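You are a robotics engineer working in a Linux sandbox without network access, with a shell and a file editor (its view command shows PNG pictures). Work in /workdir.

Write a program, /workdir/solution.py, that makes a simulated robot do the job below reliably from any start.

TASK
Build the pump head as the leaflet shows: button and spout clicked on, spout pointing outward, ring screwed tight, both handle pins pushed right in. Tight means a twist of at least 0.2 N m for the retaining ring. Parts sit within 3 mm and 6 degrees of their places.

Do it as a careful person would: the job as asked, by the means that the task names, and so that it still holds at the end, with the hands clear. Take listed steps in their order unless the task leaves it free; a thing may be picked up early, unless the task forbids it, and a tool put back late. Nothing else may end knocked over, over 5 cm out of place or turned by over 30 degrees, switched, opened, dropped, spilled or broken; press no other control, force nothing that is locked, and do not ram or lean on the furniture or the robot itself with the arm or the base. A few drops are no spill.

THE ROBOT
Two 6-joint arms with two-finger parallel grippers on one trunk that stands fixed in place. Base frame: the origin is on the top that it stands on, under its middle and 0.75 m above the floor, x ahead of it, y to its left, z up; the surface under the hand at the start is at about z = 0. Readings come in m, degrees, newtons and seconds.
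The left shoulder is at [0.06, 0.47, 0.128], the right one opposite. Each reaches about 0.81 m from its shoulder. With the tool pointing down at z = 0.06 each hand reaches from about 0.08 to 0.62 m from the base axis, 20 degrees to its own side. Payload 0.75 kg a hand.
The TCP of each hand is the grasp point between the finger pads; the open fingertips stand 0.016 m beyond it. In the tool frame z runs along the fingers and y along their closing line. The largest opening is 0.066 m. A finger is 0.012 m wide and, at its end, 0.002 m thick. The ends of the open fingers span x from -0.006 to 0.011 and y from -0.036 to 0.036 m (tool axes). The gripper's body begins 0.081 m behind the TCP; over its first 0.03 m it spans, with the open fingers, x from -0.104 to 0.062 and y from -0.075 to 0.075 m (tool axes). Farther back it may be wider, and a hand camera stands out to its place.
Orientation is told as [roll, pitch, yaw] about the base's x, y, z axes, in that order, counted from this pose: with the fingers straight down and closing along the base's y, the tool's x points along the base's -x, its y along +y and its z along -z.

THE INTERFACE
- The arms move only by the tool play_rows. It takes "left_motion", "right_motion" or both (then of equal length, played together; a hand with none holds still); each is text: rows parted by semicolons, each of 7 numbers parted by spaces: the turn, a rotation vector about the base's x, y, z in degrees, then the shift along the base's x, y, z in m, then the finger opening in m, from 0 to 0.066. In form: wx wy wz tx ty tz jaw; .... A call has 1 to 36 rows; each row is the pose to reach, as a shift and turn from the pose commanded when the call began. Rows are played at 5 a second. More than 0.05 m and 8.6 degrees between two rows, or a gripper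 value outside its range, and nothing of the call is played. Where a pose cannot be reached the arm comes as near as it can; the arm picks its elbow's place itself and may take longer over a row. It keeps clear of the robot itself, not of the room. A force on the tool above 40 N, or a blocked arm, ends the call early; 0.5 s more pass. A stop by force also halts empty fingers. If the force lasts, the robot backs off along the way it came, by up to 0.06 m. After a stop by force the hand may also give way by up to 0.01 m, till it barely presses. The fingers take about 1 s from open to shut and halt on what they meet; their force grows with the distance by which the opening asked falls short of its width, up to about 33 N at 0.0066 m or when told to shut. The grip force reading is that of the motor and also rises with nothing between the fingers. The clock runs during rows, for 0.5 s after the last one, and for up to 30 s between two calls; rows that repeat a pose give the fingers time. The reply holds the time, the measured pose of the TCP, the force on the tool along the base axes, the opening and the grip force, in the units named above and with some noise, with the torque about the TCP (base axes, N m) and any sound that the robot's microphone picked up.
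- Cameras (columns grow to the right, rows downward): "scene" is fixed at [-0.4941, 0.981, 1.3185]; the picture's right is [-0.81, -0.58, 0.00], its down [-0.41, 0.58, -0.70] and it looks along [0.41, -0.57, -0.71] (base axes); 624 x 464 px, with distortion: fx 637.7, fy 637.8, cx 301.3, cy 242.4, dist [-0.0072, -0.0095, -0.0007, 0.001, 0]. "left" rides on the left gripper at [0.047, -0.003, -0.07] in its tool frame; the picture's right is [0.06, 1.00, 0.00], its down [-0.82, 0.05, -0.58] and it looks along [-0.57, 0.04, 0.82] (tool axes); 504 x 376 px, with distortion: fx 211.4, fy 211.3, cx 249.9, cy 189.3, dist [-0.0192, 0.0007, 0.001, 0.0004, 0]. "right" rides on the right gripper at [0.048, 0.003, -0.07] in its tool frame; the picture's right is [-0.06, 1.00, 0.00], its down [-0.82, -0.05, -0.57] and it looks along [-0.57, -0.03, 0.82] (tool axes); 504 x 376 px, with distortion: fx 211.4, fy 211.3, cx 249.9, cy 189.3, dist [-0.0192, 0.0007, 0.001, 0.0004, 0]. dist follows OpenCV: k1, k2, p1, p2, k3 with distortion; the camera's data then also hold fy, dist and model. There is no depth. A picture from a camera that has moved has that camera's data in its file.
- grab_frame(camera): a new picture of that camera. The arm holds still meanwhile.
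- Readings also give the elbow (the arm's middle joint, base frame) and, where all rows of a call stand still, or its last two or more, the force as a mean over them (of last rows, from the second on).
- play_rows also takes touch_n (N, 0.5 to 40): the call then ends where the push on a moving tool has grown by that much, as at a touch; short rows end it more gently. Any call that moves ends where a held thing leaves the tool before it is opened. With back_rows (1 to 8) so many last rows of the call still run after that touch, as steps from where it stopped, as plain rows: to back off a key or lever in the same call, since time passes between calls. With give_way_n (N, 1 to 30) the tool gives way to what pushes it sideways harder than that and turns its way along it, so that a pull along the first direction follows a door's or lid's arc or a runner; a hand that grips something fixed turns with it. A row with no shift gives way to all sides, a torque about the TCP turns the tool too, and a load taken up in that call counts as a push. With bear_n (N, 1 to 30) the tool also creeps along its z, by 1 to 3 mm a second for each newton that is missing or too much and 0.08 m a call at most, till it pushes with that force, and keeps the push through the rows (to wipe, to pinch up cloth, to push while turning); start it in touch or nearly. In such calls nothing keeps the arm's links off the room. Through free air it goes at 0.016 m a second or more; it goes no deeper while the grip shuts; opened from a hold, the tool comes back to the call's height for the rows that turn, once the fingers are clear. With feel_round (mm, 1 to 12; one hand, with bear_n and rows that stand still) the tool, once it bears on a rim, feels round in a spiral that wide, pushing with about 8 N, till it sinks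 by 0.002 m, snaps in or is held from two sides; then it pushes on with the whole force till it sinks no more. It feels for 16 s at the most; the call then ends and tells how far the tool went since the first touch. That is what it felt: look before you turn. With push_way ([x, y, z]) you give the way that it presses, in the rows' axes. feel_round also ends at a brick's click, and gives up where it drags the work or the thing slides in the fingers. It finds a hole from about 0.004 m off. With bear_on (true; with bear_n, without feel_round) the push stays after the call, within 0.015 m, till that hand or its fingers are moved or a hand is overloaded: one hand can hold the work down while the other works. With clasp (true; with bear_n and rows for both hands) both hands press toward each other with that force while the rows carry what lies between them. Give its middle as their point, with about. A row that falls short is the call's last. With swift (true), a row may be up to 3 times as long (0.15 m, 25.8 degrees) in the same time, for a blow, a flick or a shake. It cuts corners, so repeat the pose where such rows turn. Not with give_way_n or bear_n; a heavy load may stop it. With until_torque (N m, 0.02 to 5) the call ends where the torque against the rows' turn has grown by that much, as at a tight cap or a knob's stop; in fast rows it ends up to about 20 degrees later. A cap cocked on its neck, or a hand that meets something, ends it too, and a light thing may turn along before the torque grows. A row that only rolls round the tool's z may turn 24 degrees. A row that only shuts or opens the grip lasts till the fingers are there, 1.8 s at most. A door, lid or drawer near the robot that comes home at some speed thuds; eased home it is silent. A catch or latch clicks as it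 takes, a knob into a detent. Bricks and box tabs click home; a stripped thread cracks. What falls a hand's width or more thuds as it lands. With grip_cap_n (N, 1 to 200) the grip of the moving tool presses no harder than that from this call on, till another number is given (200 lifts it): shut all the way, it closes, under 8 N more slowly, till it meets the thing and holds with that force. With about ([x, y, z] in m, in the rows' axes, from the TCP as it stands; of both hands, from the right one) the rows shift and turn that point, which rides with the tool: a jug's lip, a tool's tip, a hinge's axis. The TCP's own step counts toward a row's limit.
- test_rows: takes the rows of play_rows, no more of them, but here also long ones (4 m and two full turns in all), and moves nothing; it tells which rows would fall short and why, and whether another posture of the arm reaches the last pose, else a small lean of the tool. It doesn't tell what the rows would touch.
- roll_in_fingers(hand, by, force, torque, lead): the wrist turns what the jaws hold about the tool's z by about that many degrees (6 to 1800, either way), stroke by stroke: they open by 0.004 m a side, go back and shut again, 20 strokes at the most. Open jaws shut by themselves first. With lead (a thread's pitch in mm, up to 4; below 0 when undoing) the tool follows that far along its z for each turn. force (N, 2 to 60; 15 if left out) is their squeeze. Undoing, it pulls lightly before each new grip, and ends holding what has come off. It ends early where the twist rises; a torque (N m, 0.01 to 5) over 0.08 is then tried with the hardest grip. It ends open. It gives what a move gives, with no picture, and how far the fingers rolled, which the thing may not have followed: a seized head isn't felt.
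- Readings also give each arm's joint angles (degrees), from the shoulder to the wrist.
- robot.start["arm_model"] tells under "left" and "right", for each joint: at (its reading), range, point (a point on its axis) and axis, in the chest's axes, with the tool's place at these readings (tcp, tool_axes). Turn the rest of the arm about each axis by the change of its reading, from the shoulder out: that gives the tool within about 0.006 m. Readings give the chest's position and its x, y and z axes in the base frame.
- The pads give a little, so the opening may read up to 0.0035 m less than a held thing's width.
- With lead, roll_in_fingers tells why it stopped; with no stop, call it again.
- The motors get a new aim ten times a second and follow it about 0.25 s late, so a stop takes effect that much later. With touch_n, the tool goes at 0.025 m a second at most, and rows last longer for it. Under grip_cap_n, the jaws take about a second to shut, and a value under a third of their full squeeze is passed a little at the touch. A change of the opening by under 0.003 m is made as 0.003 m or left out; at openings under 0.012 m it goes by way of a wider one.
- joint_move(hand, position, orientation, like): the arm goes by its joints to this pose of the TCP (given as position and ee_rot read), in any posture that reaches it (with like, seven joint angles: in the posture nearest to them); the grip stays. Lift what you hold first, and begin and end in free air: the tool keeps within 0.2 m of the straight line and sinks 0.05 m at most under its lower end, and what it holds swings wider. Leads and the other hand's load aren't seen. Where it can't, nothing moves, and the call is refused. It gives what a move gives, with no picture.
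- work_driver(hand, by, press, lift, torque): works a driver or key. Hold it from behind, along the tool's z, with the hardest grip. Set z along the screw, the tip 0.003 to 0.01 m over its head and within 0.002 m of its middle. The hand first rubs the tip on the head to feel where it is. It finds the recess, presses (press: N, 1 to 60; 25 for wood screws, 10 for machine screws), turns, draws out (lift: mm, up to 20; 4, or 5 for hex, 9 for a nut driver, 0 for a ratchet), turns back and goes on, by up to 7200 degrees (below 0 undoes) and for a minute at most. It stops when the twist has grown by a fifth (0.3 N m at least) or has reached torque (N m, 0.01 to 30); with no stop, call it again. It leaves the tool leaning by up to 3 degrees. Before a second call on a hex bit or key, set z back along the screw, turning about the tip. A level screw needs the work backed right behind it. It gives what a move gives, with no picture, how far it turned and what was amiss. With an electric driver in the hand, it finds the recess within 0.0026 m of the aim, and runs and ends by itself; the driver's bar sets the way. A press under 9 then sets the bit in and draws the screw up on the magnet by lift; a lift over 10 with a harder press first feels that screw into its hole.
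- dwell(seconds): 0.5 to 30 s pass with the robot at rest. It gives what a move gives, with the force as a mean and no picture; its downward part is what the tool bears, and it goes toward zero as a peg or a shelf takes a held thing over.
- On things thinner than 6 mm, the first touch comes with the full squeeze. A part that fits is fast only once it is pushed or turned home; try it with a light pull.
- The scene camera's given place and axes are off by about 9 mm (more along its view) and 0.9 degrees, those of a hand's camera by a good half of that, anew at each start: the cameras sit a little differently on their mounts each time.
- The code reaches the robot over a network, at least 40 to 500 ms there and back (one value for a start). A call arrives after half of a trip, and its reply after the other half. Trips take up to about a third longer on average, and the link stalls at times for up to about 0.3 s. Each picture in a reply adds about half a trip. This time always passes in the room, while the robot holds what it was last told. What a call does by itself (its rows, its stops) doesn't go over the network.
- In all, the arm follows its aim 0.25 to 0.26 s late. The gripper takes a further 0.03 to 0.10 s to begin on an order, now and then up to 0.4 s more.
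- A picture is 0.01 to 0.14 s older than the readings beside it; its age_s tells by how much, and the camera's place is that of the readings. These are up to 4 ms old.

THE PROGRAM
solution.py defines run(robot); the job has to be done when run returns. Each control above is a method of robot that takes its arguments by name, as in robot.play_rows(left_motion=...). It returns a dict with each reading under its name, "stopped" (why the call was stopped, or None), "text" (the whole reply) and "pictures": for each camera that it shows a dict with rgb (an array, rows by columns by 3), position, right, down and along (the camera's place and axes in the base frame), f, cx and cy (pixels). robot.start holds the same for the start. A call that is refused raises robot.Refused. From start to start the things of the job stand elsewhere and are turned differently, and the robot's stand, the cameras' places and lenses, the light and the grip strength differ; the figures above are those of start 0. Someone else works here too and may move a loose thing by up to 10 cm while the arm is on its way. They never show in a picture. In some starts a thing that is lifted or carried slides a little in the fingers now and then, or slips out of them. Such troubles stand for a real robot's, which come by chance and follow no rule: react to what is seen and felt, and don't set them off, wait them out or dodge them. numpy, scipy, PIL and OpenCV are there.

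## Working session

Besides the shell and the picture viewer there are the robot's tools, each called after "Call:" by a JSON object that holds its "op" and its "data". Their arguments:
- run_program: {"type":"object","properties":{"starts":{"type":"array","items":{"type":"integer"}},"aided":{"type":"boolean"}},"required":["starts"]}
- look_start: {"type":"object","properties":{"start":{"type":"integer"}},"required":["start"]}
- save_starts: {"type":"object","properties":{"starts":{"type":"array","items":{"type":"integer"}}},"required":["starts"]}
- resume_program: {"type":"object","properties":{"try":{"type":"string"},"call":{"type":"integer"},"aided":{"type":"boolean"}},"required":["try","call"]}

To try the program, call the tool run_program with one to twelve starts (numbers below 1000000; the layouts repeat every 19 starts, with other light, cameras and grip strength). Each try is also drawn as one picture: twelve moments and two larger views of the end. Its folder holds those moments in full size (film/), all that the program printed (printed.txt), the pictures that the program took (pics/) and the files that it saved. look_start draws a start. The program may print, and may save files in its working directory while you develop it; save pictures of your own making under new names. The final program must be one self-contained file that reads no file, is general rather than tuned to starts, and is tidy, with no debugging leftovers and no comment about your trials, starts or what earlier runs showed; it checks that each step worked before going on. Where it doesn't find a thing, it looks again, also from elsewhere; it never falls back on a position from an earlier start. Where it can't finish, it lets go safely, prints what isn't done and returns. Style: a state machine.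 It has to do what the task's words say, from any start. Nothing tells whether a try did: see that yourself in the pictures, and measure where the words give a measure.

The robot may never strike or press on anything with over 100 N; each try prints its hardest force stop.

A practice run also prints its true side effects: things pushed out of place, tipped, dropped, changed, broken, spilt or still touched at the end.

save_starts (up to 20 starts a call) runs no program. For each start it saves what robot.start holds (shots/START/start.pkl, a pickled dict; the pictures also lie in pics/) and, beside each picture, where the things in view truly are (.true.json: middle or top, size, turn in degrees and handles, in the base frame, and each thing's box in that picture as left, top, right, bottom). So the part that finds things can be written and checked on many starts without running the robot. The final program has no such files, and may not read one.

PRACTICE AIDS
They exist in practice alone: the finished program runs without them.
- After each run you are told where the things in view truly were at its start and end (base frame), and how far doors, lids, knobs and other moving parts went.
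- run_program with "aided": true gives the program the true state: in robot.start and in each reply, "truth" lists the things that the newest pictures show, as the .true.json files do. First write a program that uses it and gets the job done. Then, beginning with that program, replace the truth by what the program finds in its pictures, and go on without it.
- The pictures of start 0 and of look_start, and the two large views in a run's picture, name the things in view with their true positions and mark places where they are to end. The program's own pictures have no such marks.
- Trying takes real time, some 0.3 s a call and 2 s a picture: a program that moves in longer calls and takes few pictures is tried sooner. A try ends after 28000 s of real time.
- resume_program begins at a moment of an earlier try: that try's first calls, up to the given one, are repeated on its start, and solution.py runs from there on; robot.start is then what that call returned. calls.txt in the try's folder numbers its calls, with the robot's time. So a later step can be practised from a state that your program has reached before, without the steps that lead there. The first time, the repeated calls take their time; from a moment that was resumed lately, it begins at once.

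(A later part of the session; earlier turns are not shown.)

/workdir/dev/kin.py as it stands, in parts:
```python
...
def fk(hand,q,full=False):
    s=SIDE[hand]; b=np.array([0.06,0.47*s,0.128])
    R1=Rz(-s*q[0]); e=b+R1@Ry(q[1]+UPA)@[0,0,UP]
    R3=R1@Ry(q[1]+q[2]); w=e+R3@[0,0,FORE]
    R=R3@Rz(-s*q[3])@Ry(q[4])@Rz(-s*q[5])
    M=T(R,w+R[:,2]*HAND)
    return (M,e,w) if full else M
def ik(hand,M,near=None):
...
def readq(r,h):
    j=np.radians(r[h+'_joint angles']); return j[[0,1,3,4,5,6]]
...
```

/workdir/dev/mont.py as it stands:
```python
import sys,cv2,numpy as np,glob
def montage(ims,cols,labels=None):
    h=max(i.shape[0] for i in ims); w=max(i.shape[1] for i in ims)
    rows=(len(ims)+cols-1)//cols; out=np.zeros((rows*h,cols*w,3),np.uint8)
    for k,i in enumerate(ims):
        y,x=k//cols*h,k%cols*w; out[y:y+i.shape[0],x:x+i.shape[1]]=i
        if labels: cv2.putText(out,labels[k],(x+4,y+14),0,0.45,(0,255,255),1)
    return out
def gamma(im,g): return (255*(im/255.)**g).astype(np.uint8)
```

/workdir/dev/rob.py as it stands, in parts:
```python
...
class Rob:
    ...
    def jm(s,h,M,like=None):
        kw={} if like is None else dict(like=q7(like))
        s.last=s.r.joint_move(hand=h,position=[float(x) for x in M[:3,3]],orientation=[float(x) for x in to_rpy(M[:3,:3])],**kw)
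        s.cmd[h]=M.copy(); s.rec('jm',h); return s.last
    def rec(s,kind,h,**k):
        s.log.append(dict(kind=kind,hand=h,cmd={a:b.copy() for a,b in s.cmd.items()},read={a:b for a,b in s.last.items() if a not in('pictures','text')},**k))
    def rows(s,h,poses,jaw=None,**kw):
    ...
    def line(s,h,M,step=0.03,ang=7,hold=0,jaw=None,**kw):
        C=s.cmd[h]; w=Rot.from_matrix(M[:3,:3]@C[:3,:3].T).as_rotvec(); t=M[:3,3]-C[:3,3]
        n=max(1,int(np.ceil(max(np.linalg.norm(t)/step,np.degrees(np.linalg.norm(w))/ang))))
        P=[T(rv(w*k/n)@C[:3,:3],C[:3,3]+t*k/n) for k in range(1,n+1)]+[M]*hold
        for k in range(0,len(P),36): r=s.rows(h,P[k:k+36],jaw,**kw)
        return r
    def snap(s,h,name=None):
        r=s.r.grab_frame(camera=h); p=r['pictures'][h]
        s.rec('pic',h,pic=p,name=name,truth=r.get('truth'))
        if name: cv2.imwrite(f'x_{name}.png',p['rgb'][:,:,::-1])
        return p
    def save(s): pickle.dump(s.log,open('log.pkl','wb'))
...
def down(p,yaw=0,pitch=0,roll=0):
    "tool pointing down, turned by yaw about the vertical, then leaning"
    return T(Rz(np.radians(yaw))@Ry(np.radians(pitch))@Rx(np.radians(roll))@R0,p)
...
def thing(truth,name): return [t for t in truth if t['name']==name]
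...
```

View /workdir/v/a.png

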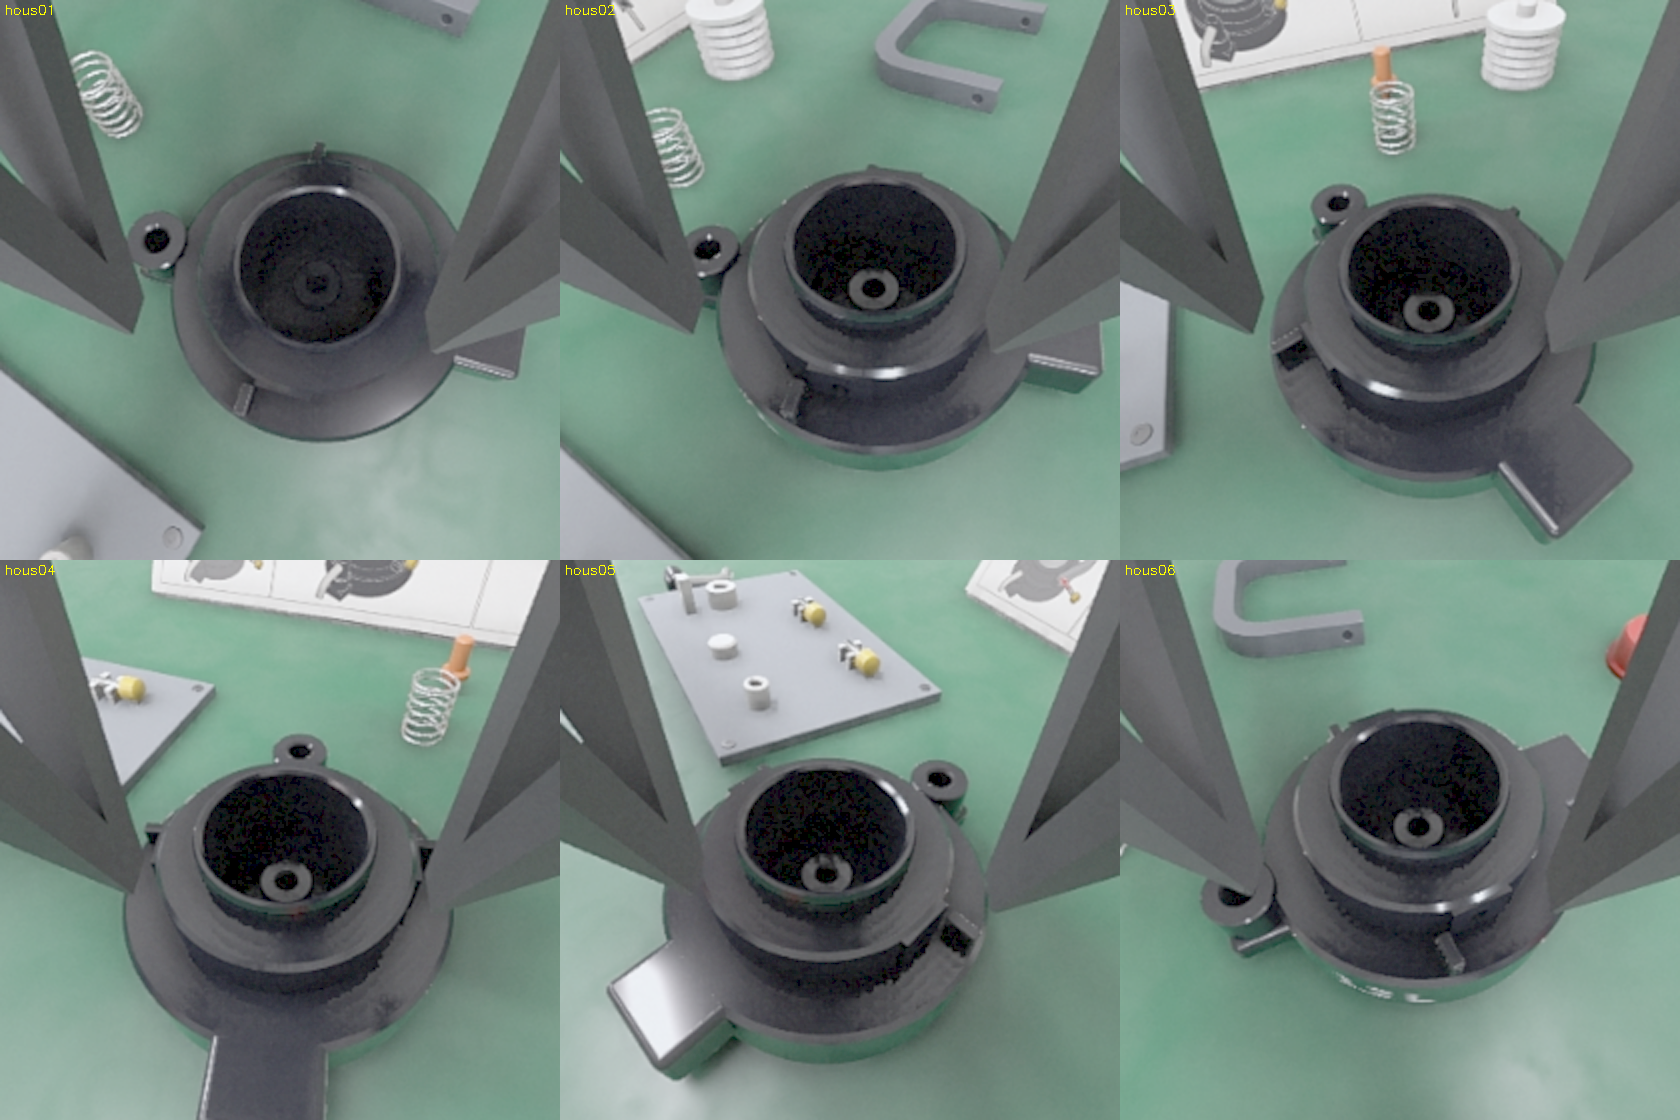

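View /workdir/v/b.png

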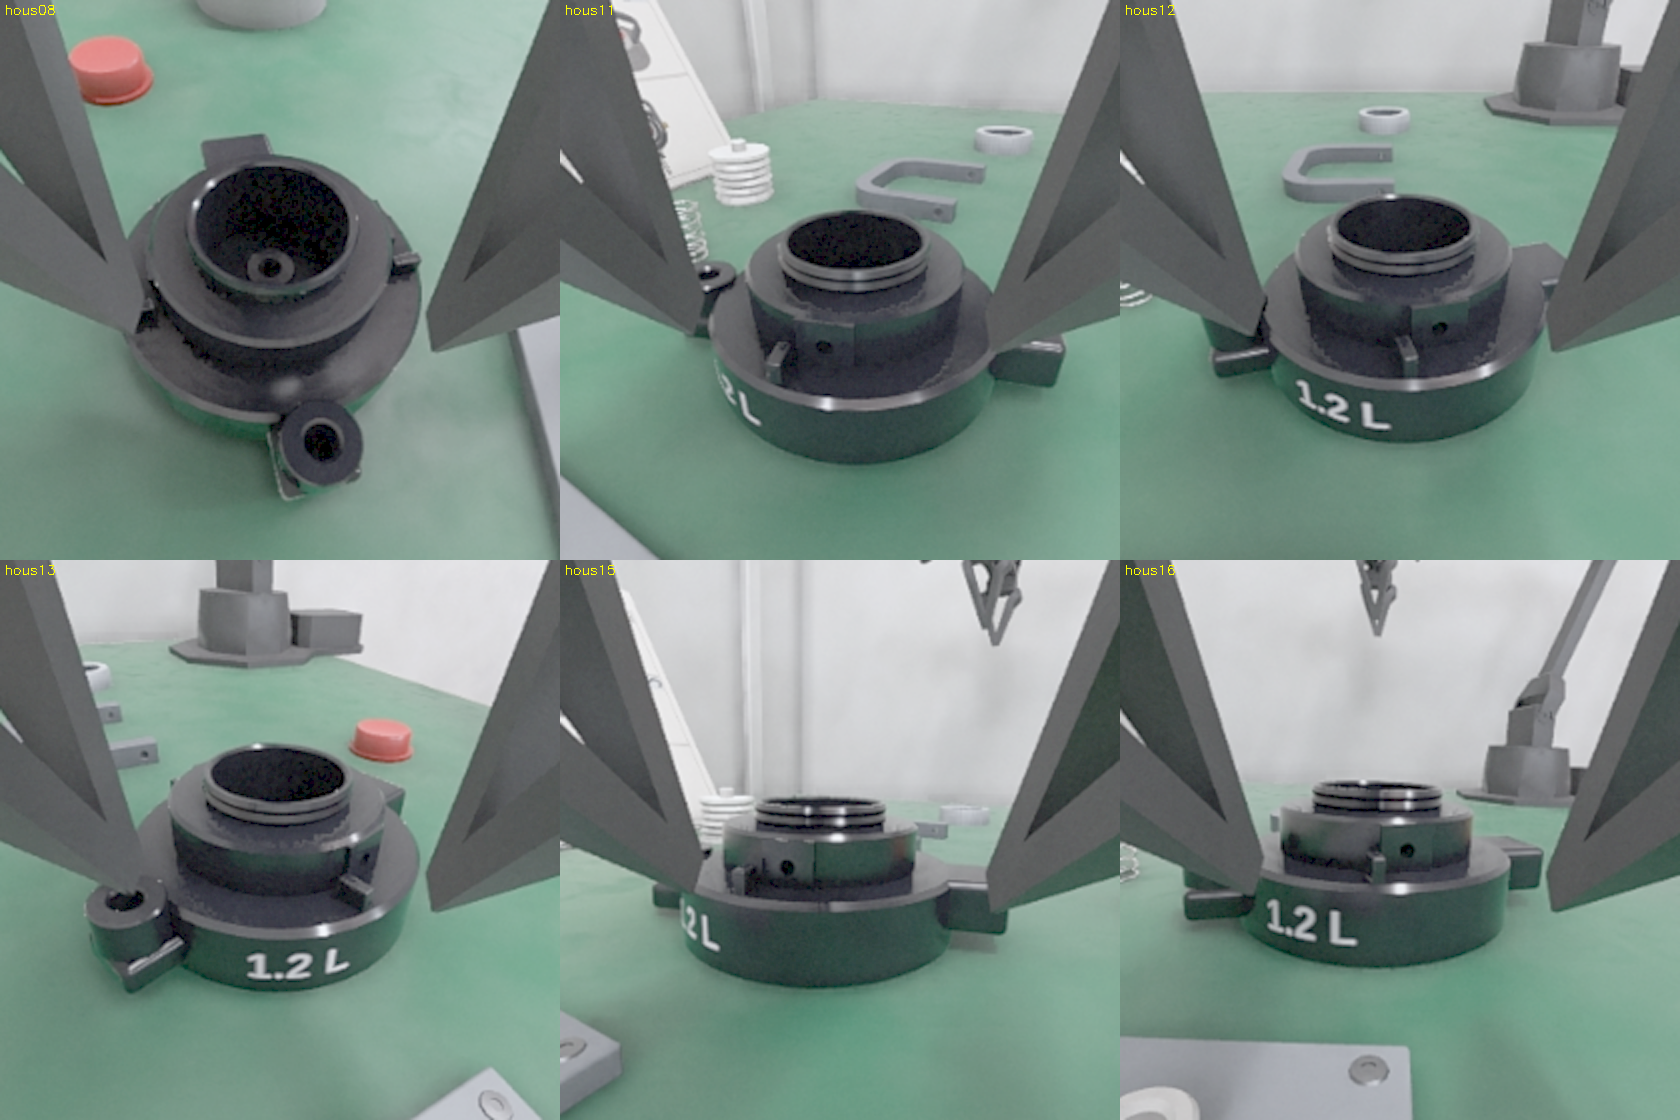

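```bash
cd /workdir; python3 - <<'E'
import sys; sys.path.insert(0,'/workdir/dev')
from mont import *
def m(pats,out,r,z,cols):
    fs=sum([sorted(glob.glob(f'/workdir/runs/006_start2/x_{p}*.png')) for p in pats],[])
    ims=[gamma(cv2.resize(cv2.imread(f)[185-r:185+r,250-r:250+r][::-1,::-1],None,fx=z,fy=z,interpolation=cv2.INTER_CUBIC),0.7) for f in fs]
    cv2.imwrite(out,montage(ims,cols,[f.split('x_')[1][:-4] for f in fs]))
m(['spout','pin'],'/workdir/v/a.png',65,3,4)
m(['valve','spring','bell','ring'],'/workdir/v/b.png',65,3,4)
m(['handle'],'/workdir/v/c.png',120,2,3)
E
```

```text
(no output)
```

View /workdir/v/a.png

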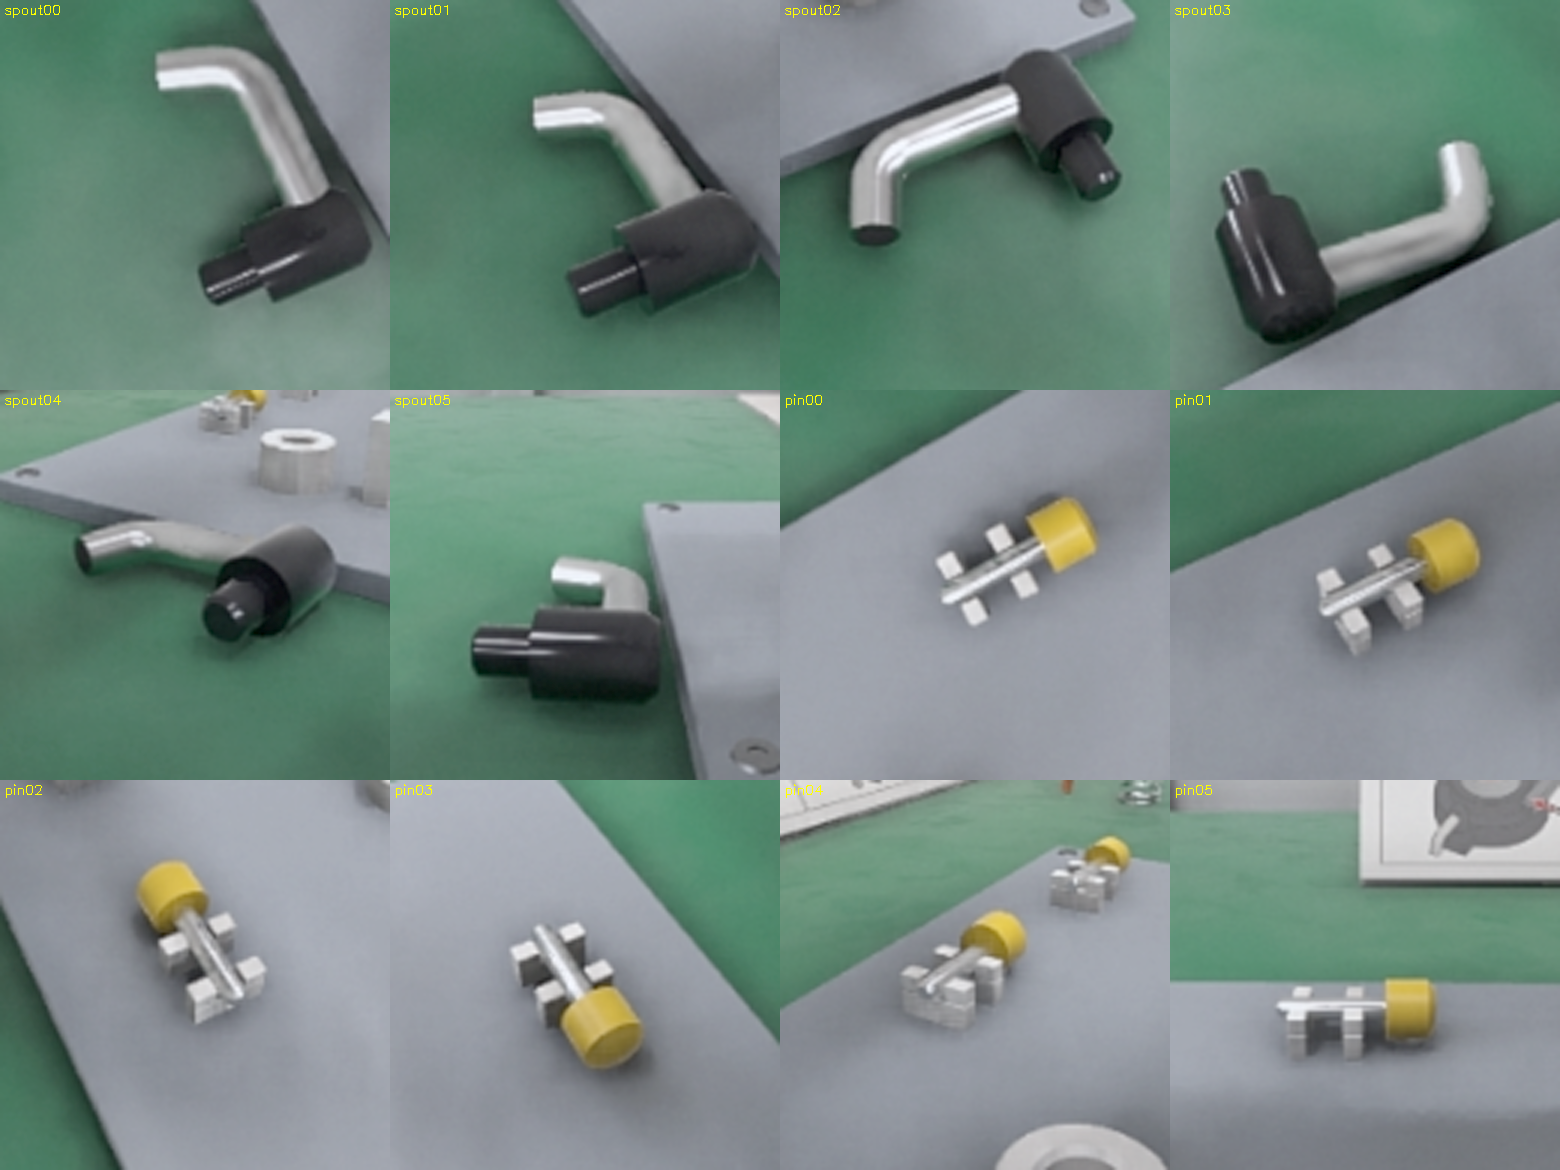

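View /workdir/v/b.png

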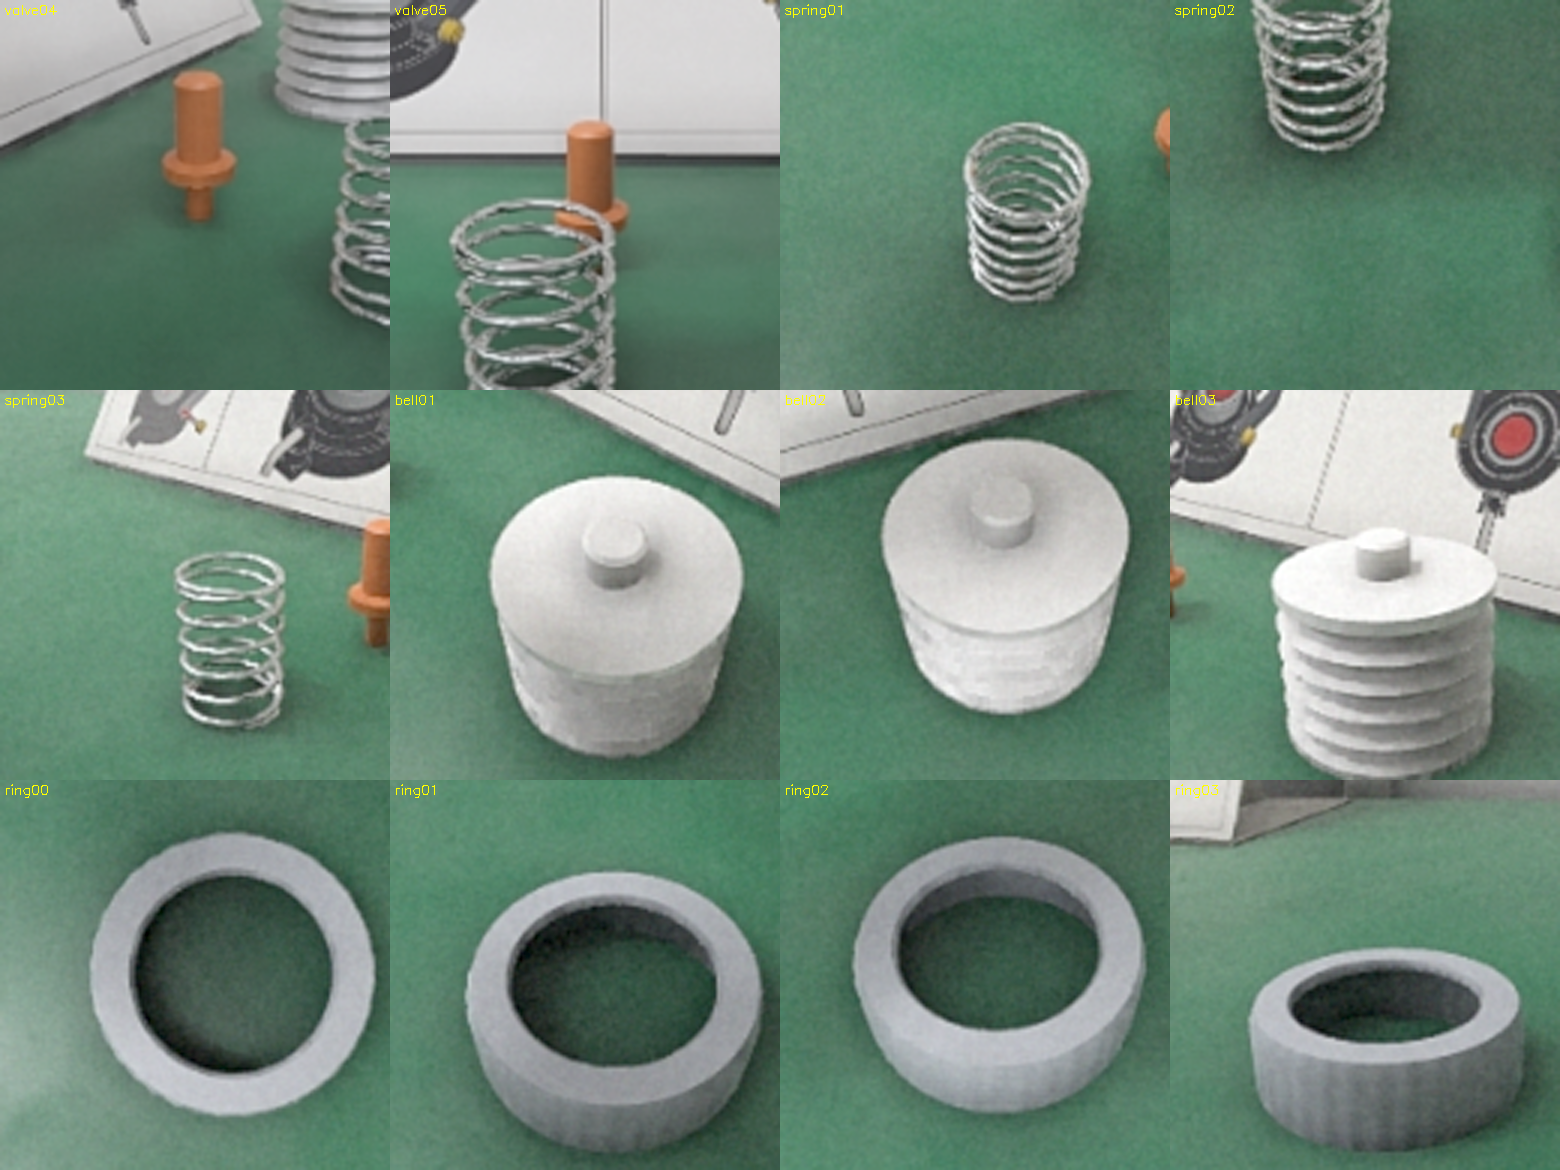

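View /workdir/v/c.png

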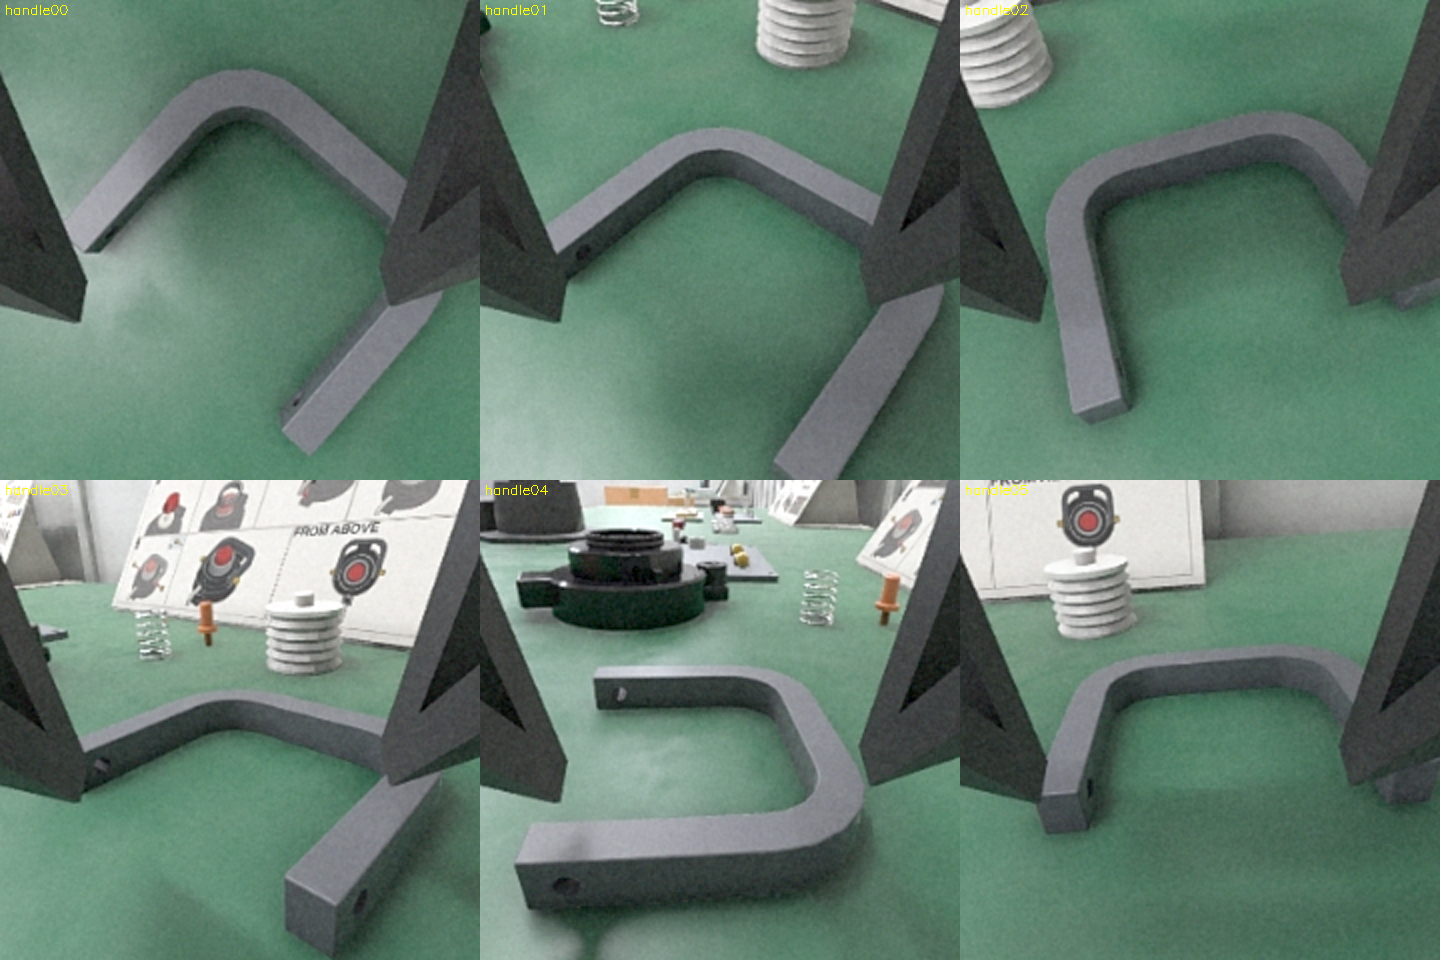

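```bash
cd /workdir
python3 - <<'E'
import sys; sys.path.insert(0,'/workdir/dev')
from kin import *
np.set_printoptions(precision=2,suppress=True,linewidth=200)
L=pickle.load(open('/workdir/runs/006_start2/log.pkl','rb'))
prev={}
n=0
for e in L:
    if e['kind']=='pic': continue
    h=e['hand']; q=readq(e['read'],h); qc=ik(h,e['cmd'][h],q)
    if h in prev and qc is not None and (n<22 or h=='right' and n%3==0):
        print(h[0],e['kind'][:2],np.degrees(q),'dq',np.degrees(q-prev[h]),'err',np.degrees(q-qc),'F',e['read'][h+'_contact_force'])
    prev[h]=q; n+=1
E
```

```text
l ro [ 64.1  42.3  52.    1.6 106.    4.4] dq [ 0.1  0.5  3.6  0.  -4.6 -0.5] err [-0.18  0.42 -0.08  0.07 -0.08 -0.04] F [1.2, -2.9, 3.9]
l ro [ 64.1  42.1  49.1   1.6 110.    4.4] dq [ 0.  -0.2 -2.9  0.   4.   0. ] err [-0.18  0.43  1.72  0.03 -1.   -0.18] F [-5.7, 12.3, -3.3]
l jm [64.8 24.2 78.7  0.2 80.   4.8] dq [  0.7 -17.9  29.6  -1.4 -30.    0.4] err [-0.24  2.76 -0.58  0.19  0.62 -0.24] F [5.9, -11.5, -0.1]
l ro [64.9 24.2 83.6  0.1 73.3  4.9] dq [ 0.1  0.   4.9 -0.1 -6.7  0.1] err [-0.14  0.81 -0.53  0.09  0.72 -0.14] F [1.4, -2.8, 2.2]
l ro [65.  24.1 80.   0.1 79.3  4.9] dq [ 0.1 -0.1 -3.6  0.   6.   0. ] err [-0.04  2.66  0.72  0.09 -0.08 -0.14] F [-0.1, 0.4, -5.5]
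l jm [67.3 24.  76.7  0.1 80.4 47.3] dq [ 2.3 -0.1 -3.3  0.   1.1 42.4] err [-0.2   0.35  0.91  0.03 -0.22 -0.19] F [-4.5, 10.5, -2.4]
l ro [67.4 25.4 81.2  0.1 73.8 47.4] dq [ 0.1  1.4  4.5  0.  -6.6  0.1] err [-0.1  -0.07  0.45  0.02 -0.04 -0.08] F [0.2, -2.8, 3.6]
l ro [67.4 25.3 77.3  0.1 79.9 47.4] dq [ 0.  -0.1 -3.9  0.   6.1  0. ] err [-0.1   1.65  1.51  0.03 -0.72 -0.09] F [-0.3, 3.0, -4.3]
l jm [68.2 28.6 69.1  0.2 83.4 87.8] dq [ 0.8  3.3 -8.2  0.1  3.5 40.4] err [-0.2   0.38  0.71  0.1   0.   -0.59] F [-3.8, 11.0, -1.8]
l ro [68.3 29.9 73.8  0.3 76.7 88.1] dq [ 0.1  1.3  4.7  0.1 -6.7  0.3] err [-0.1   0.17  0.13  0.2   0.1  -0.28] F [0.9, -1.5, 3.6]
l ro [68.2 29.8 69.6  0.3 82.9 88.1] dq [-0.1 -0.1 -4.2  0.   6.2  0. ] err [-0.2   1.58  1.21  0.2  -0.5  -0.29] F [-1.3, 4.1, -4.5]
l jm [ 67.6  33.3  61.1   0.2  86.3 126.9] dq [-0.6  3.5 -8.5 -0.1  3.4 38.8] err [ 0.11  0.09  1.12  0.12 -0.45 -0.59] F [-5.9, 12.9, -3.2]
l ro [ 67.5  34.5  65.9   0.2  79.9 127. ] dq [-0.1  1.2  4.8  0.  -6.4  0.1] err [ 0.01  0.18  0.09  0.12  0.09 -0.48] F [1.0, -2.0, 3.4]
l ro [ 67.4  34.4  61.2   0.2  86.2 127. ] dq [-0.1 -0.1 -4.7  0.   6.3  0. ] err [-0.09  1.19  1.22  0.12 -0.55 -0.49] F [-2.9, 7.2, -3.1]
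l jm [ 62.5  25.2  77.4  -0.1  80.3 -37.3] dq [  -4.9   -9.2   16.2   -0.3   -5.9 -164.3] err [ 0.2   2.68 -0.19 -0.04  0.33  0.39] F [5.6, -12.7, 1.1]
l ro [ 62.5  25.2  82.3  -0.1  73.7 -37.3] dq [ 0.   0.   4.9  0.  -6.6  0. ] err [ 0.2   0.79 -0.18 -0.04  0.51  0.38] F [0.9, -3.9, 3.0]
l ro [ 62.4  25.1  78.1  -0.1  80.  -37.3] dq [-0.1 -0.1 -4.2  0.   6.3  0. ] err [ 0.1   2.58  0.51 -0.04  0.03  0.39] F [-0.7, 1.3, -5.5]
l jm [ 60.9  26.7  72.1  -0.1  82.1 -78.9] dq [ -1.5   1.6  -6.    0.    2.1 -41.6] err [ 0.14  0.27  0.78 -0.   -0.17  0.33] F [-6.2, 10.6, -3.1]
l ro [ 60.8  28.4  76.2  -0.1  75.8 -79. ] dq [-0.1  1.7  4.1  0.  -6.3 -0.1] err [ 0.04  0.33 -0.26  0.    0.31  0.22] F [1.3, -1.0, 3.4]
l ro [ 60.7  28.3  72.4  -0.1  81.8 -79. ] dq [-0.1 -0.1 -3.8  0.   6.   0. ] err [-0.06  1.87  1.08 -0.   -0.47  0.23] F [-1.9, 2.6, -3.7]
r ro [ 48.1  36.7  72.5   0.2 106.3   0.6] dq [ 0.2  3.5  4.5  0.  -8.1  0. ] err [-0.04  0.21 -0.27  0.03  0.46  0.33] F [2.8, 1.6, 4.9]
r ro [ 48.2  10.7 111.4  -0.1  58.3   0.5] dq [  0.    3.9   8.5  -0.1 -14.4   0.1] err [ 0.01 -0.18  0.17 -0.1   0.31  0.17] F [1.1, 2.0, 4.3]
r ro [ 51.5  13.4 107.4   0.   59.5  63.4] dq [  0.2   5.7   7.1   0.  -13.4   0.3] err [-0.03 -0.1   0.04 -0.1   0.32 -0.21] F [1.3, 0.6, 3.4]
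r ro [ 48.5  -3.5 140.3  -1.8  13.5   2.4] dq [ -0.1  10.8   9.   -1.1 -21.5   1. ] err [ 0.06 -0.16 -0.22 -0.51  0.58  0.64] F [1.1, 0.3, 5.3]
r ro [ 30.9   5.6 125.4  33.6  42.  -86.1] dq [ -0.1   9.5   7.1   7.7 -14.7 -11.5] err [ 0.11 -0.01 -0.15 -0.32  0.2   0.22] F [2.0, 0.1, 3.8]
r ro [ 65.    6.3 124.2 -33.1  42.8  85.6] dq [ -0.2   9.    7.1  -7.3 -14.6  10.9] err [-0.35  0.01 -0.39  0.67  0.6  -0.89] F [0.3, 1.9, 3.8]
r ro [ 26.   14.2 109.3   0.   91.6   0.3] dq [-0.2  5.1  3.7  0.2 -9.1 -0.4] err [ 0.12  0.04 -0.47 -0.22  0.43 -0.01] F [1.1, 1.2, 3.2]
r ro [ 26.1 -11.7 138.1  -0.2  53.9   0.4] dq [  0.    6.1   9.4   0.  -16.9   0. ] err [ 0.08 -0.43 -0.03 -0.2   0.66 -0.11] F [0.0, 1.0, 5.1]
r ro [ 31.   -8.5 135.1   0.1  53.3  65.6] dq [  0.1   7.6   8.1   0.  -16.7   0.4] err [-0.02 -0.29  0.13 -0.01  0.02  0.15] F [1.7, 1.9, 5.5]
r ro [ 26.6 -32.3 163.7  -1.   18.8   1.6] dq [  0.   12.6  13.3  -0.7 -27.1   0.4] err [-0.13 -0.99 -0.03  1.01  1.1  -1.37] F [-1.2, -0.6, 7.3]
r ro [43.3 34.5 70.  -0.2 76.   0.4] dq [ 0.   2.3  7.1  0.  -9.8 -0.1] err [-0.13  0.12 -0.11 -0.2   0.39  0.16] F [2.6, 2.1, 3.7]
r ro [45.8 38.1 64.   0.1 78.4 62.4] dq [  0.    1.7   8.3   0.  -10.3   0.1] err [-0.08  0.19  0.15  0.01  0.12 -0.27] F [2.2, 2.4, 3.0]
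r ro [ 43.6  16.4 109.1  -0.4  25.    0.8] dq [ -0.1   4.8   6.9   0.1 -14.1  -0.3] err [ 0.04  0.19 -0.04  0.04  0.24  0.08] F [1.0, 2.5, 4.4]
r ro [53.8 46.8 49.6  0.  84.7  0.3] dq [  0.1   0.3  12.    0.  -12.3   0. ] err [-0.08  0.93 -0.88 -0.    0.95  0.08] F [3.6, 3.8, 3.7]
r ro [56.  52.4 41.6  0.1 88.6 62.2] dq [  0.   -5.9  26.8   0.  -19.1   0.1] err [-0.13  1.22  1.11  0.01  0.22 -0.27] F [-6.0, -9.2, -1.9]
r ro [54.1 24.2 97.6 -0.6 29.   0.7] dq [  0.    4.3   6.3  -0.3 -13.6   0. ] err [ 0.11  0.18 -0.14 -0.25  0.65  0.11] F [1.3, 1.8, 4.0]
```

```bash
cd /workdir; cat > solution.py <<'E'
import sys; sys.path.insert(0,'/workdir/dev')
from rob import *
def run(robot):
    b=Rob(robot); tr=robot.start['truth']
    b.jm('right',down([0.3,-0.42,0.25]))
    h='left'
    P=np.array(thing(tr,'pump housing')[0]['centre'])
    M=down([P[0]-0.008,P[1]+0.02,0.115],-65); q0=ik(h,M); b.jm(h,M,q0)
    step=np.radians([0.08,0.3,-0.25,0.15,0.2,0.15])
    seq=[0,1,2,3,4,5,6,7,8,7,6,5,4,3,2,1,0,-1,-2,-3,-4,-5,-6,-7,-8,-9,-10,-9,-8,-7,-6,-5,-4,-3,-2,-1,0,1,2,3,4]
    for i,k in enumerate(seq):
        b.rows(h,[fk(h,q0+step*k)])
        if i%3==0: b.snap(h,f'sys{i:02d}')
    for i in range(3):
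        b.last=robot.dwell(seconds=2); b.rec('dwell',h)
    for k in [-10,4,-10,4]:
        b.line(h,fk(h,q0+step*k),step=0.05)
    for k in [-10,4,-10,4]:
        b.line(h,fk(h,q0+step*k),step=0.002)
    # finger pictures against the wall/table
    b.line(h,down([0.2,0.2,0.15],-65))
    for j in (0.066,0.05,0.035,0.02,0.01,0.0):
        b.rows(h,[b.cmd[h]]*4,jaw=j); b.snap(h,'fin%02d'%(j*1000))
    b.save()
E
```

```text
(no output)
```

Call:
{"op": "run_program", "data": {"starts": [2,21], "aided": true}}

```text
start 2: the program ran to its end; ended at 72 s after 81 calls; force stops 0; side effects: none; picture: runs/007_start2/film.png
truly, at the start (base frame, m): pump housing middle [0.272, 0.025, 0.027], turned 107.0 degrees; air valve middle [0.453, -0.009, 0.017], turned 157.0 degrees; pump spring middle [0.405, -0.001, 0.017], turned -123.0 degrees; pump bellows middle [0.451, -0.103, 0.023], turned -85.0 degrees; carrying handle middle [0.326, -0.176, 0.008], turned -87.0 degrees; handle pin middle [0.366, 0.246, 0.016], turned 93.0 degrees; handle pin middle [0.366, 0.171, 0.016], turned 93.0 degrees; pump button middle [0.125, -0.08, 0.009], turned 162.0 degrees; retaining ring middle [0.301, -0.355, 0.01], turned 133.0 degrees; pouring spout middle [0.316, 0.365, 0.007], turned -5.0 degrees; leaflet middle [0.611, 0.04, 0.133], turned -90.0 degrees
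truly, at the end (base frame, m): pump housing middle [0.22, -0.028, 0.027], turned 105.0 degrees; air valve middle [0.453, -0.009, 0.017], turned 157.0 degrees; pump spring middle [0.405, -0.001, 0.017], turned -123.0 degrees; pump bellows middle [0.451, -0.103, 0.023], turned -85.0 degrees; carrying handle middle [0.326, -0.176, 0.008], turned -87.0 degrees; handle pin middle [0.366, 0.246, 0.016], turned 93.0 degrees; handle pin middle [0.366, 0.171, 0.016], turned 93.0 degrees; pump button middle [0.125, -0.08, 0.009], turned 162.0 degrees; retaining ring middle [0.301, -0.355, 0.01], turned 133.0 degrees; pouring spout middle [0.316, 0.365, 0.007], turned -5.0 degrees; leaflet middle [0.611, 0.04, 0.133], turned -90.0 degrees; bezel ring middle [0.369, 0.59, 0.006], turned -90.0 degrees

start 21: the program ran to its end; ended at 73 s after 81 calls; force stops 0; side effects: none; picture: runs/007_start21/film.png
truly, at the start (base frame, m): pump housing middle [0.272, 0.025, 0.027], turned 107.0 degrees; air valve middle [0.453, -0.009, 0.017], turned 157.0 degrees; pump spring middle [0.405, -0.001, 0.017], turned -123.0 degrees; pump bellows middle [0.451, -0.103, 0.023], turned -85.0 degrees; carrying handle middle [0.326, -0.176, 0.008], turned -87.0 degrees; handle pin middle [0.366, 0.246, 0.016], turned 93.0 degrees; handle pin middle [0.366, 0.171, 0.016], turned 93.0 degrees; pump button middle [0.125, -0.08, 0.009], turned 162.0 degrees; retaining ring middle [0.301, -0.355, 0.01], turned 133.0 degrees; pouring spout middle [0.316, 0.365, 0.007], turned -5.0 degrees; leaflet middle [0.611, 0.04, 0.133], turned -90.0 degrees
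truly, at the end (base frame, m): pump housing middle [0.272, 0.025, 0.027], turned 107.0 degrees; air valve middle [0.453, -0.009, 0.017], turned 157.0 degrees; pump spring middle [0.405, -0.001, 0.017], turned -123.0 degrees; pump bellows middle [0.451, -0.103, 0.023], turned -85.0 degrees; carrying handle middle [0.326, -0.176, 0.008], turned -87.0 degrees; handle pin middle [0.366, 0.246, 0.016], turned 93.0 degrees; handle pin middle [0.366, 0.171, 0.016], turned 93.0 degrees; pump button middle [0.125, -0.08, 0.009], turned 162.0 degrees; retaining ring middle [0.301, -0.355, 0.01], turned 133.0 degrees; pouring spout middle [0.316, 0.365, 0.007], turned -5.0 degrees; leaflet middle [0.611, 0.04, 0.133], turned -90.0 degrees; bezel ring middle [0.369, 0.59, 0.006], turned -90.0 degrees
```

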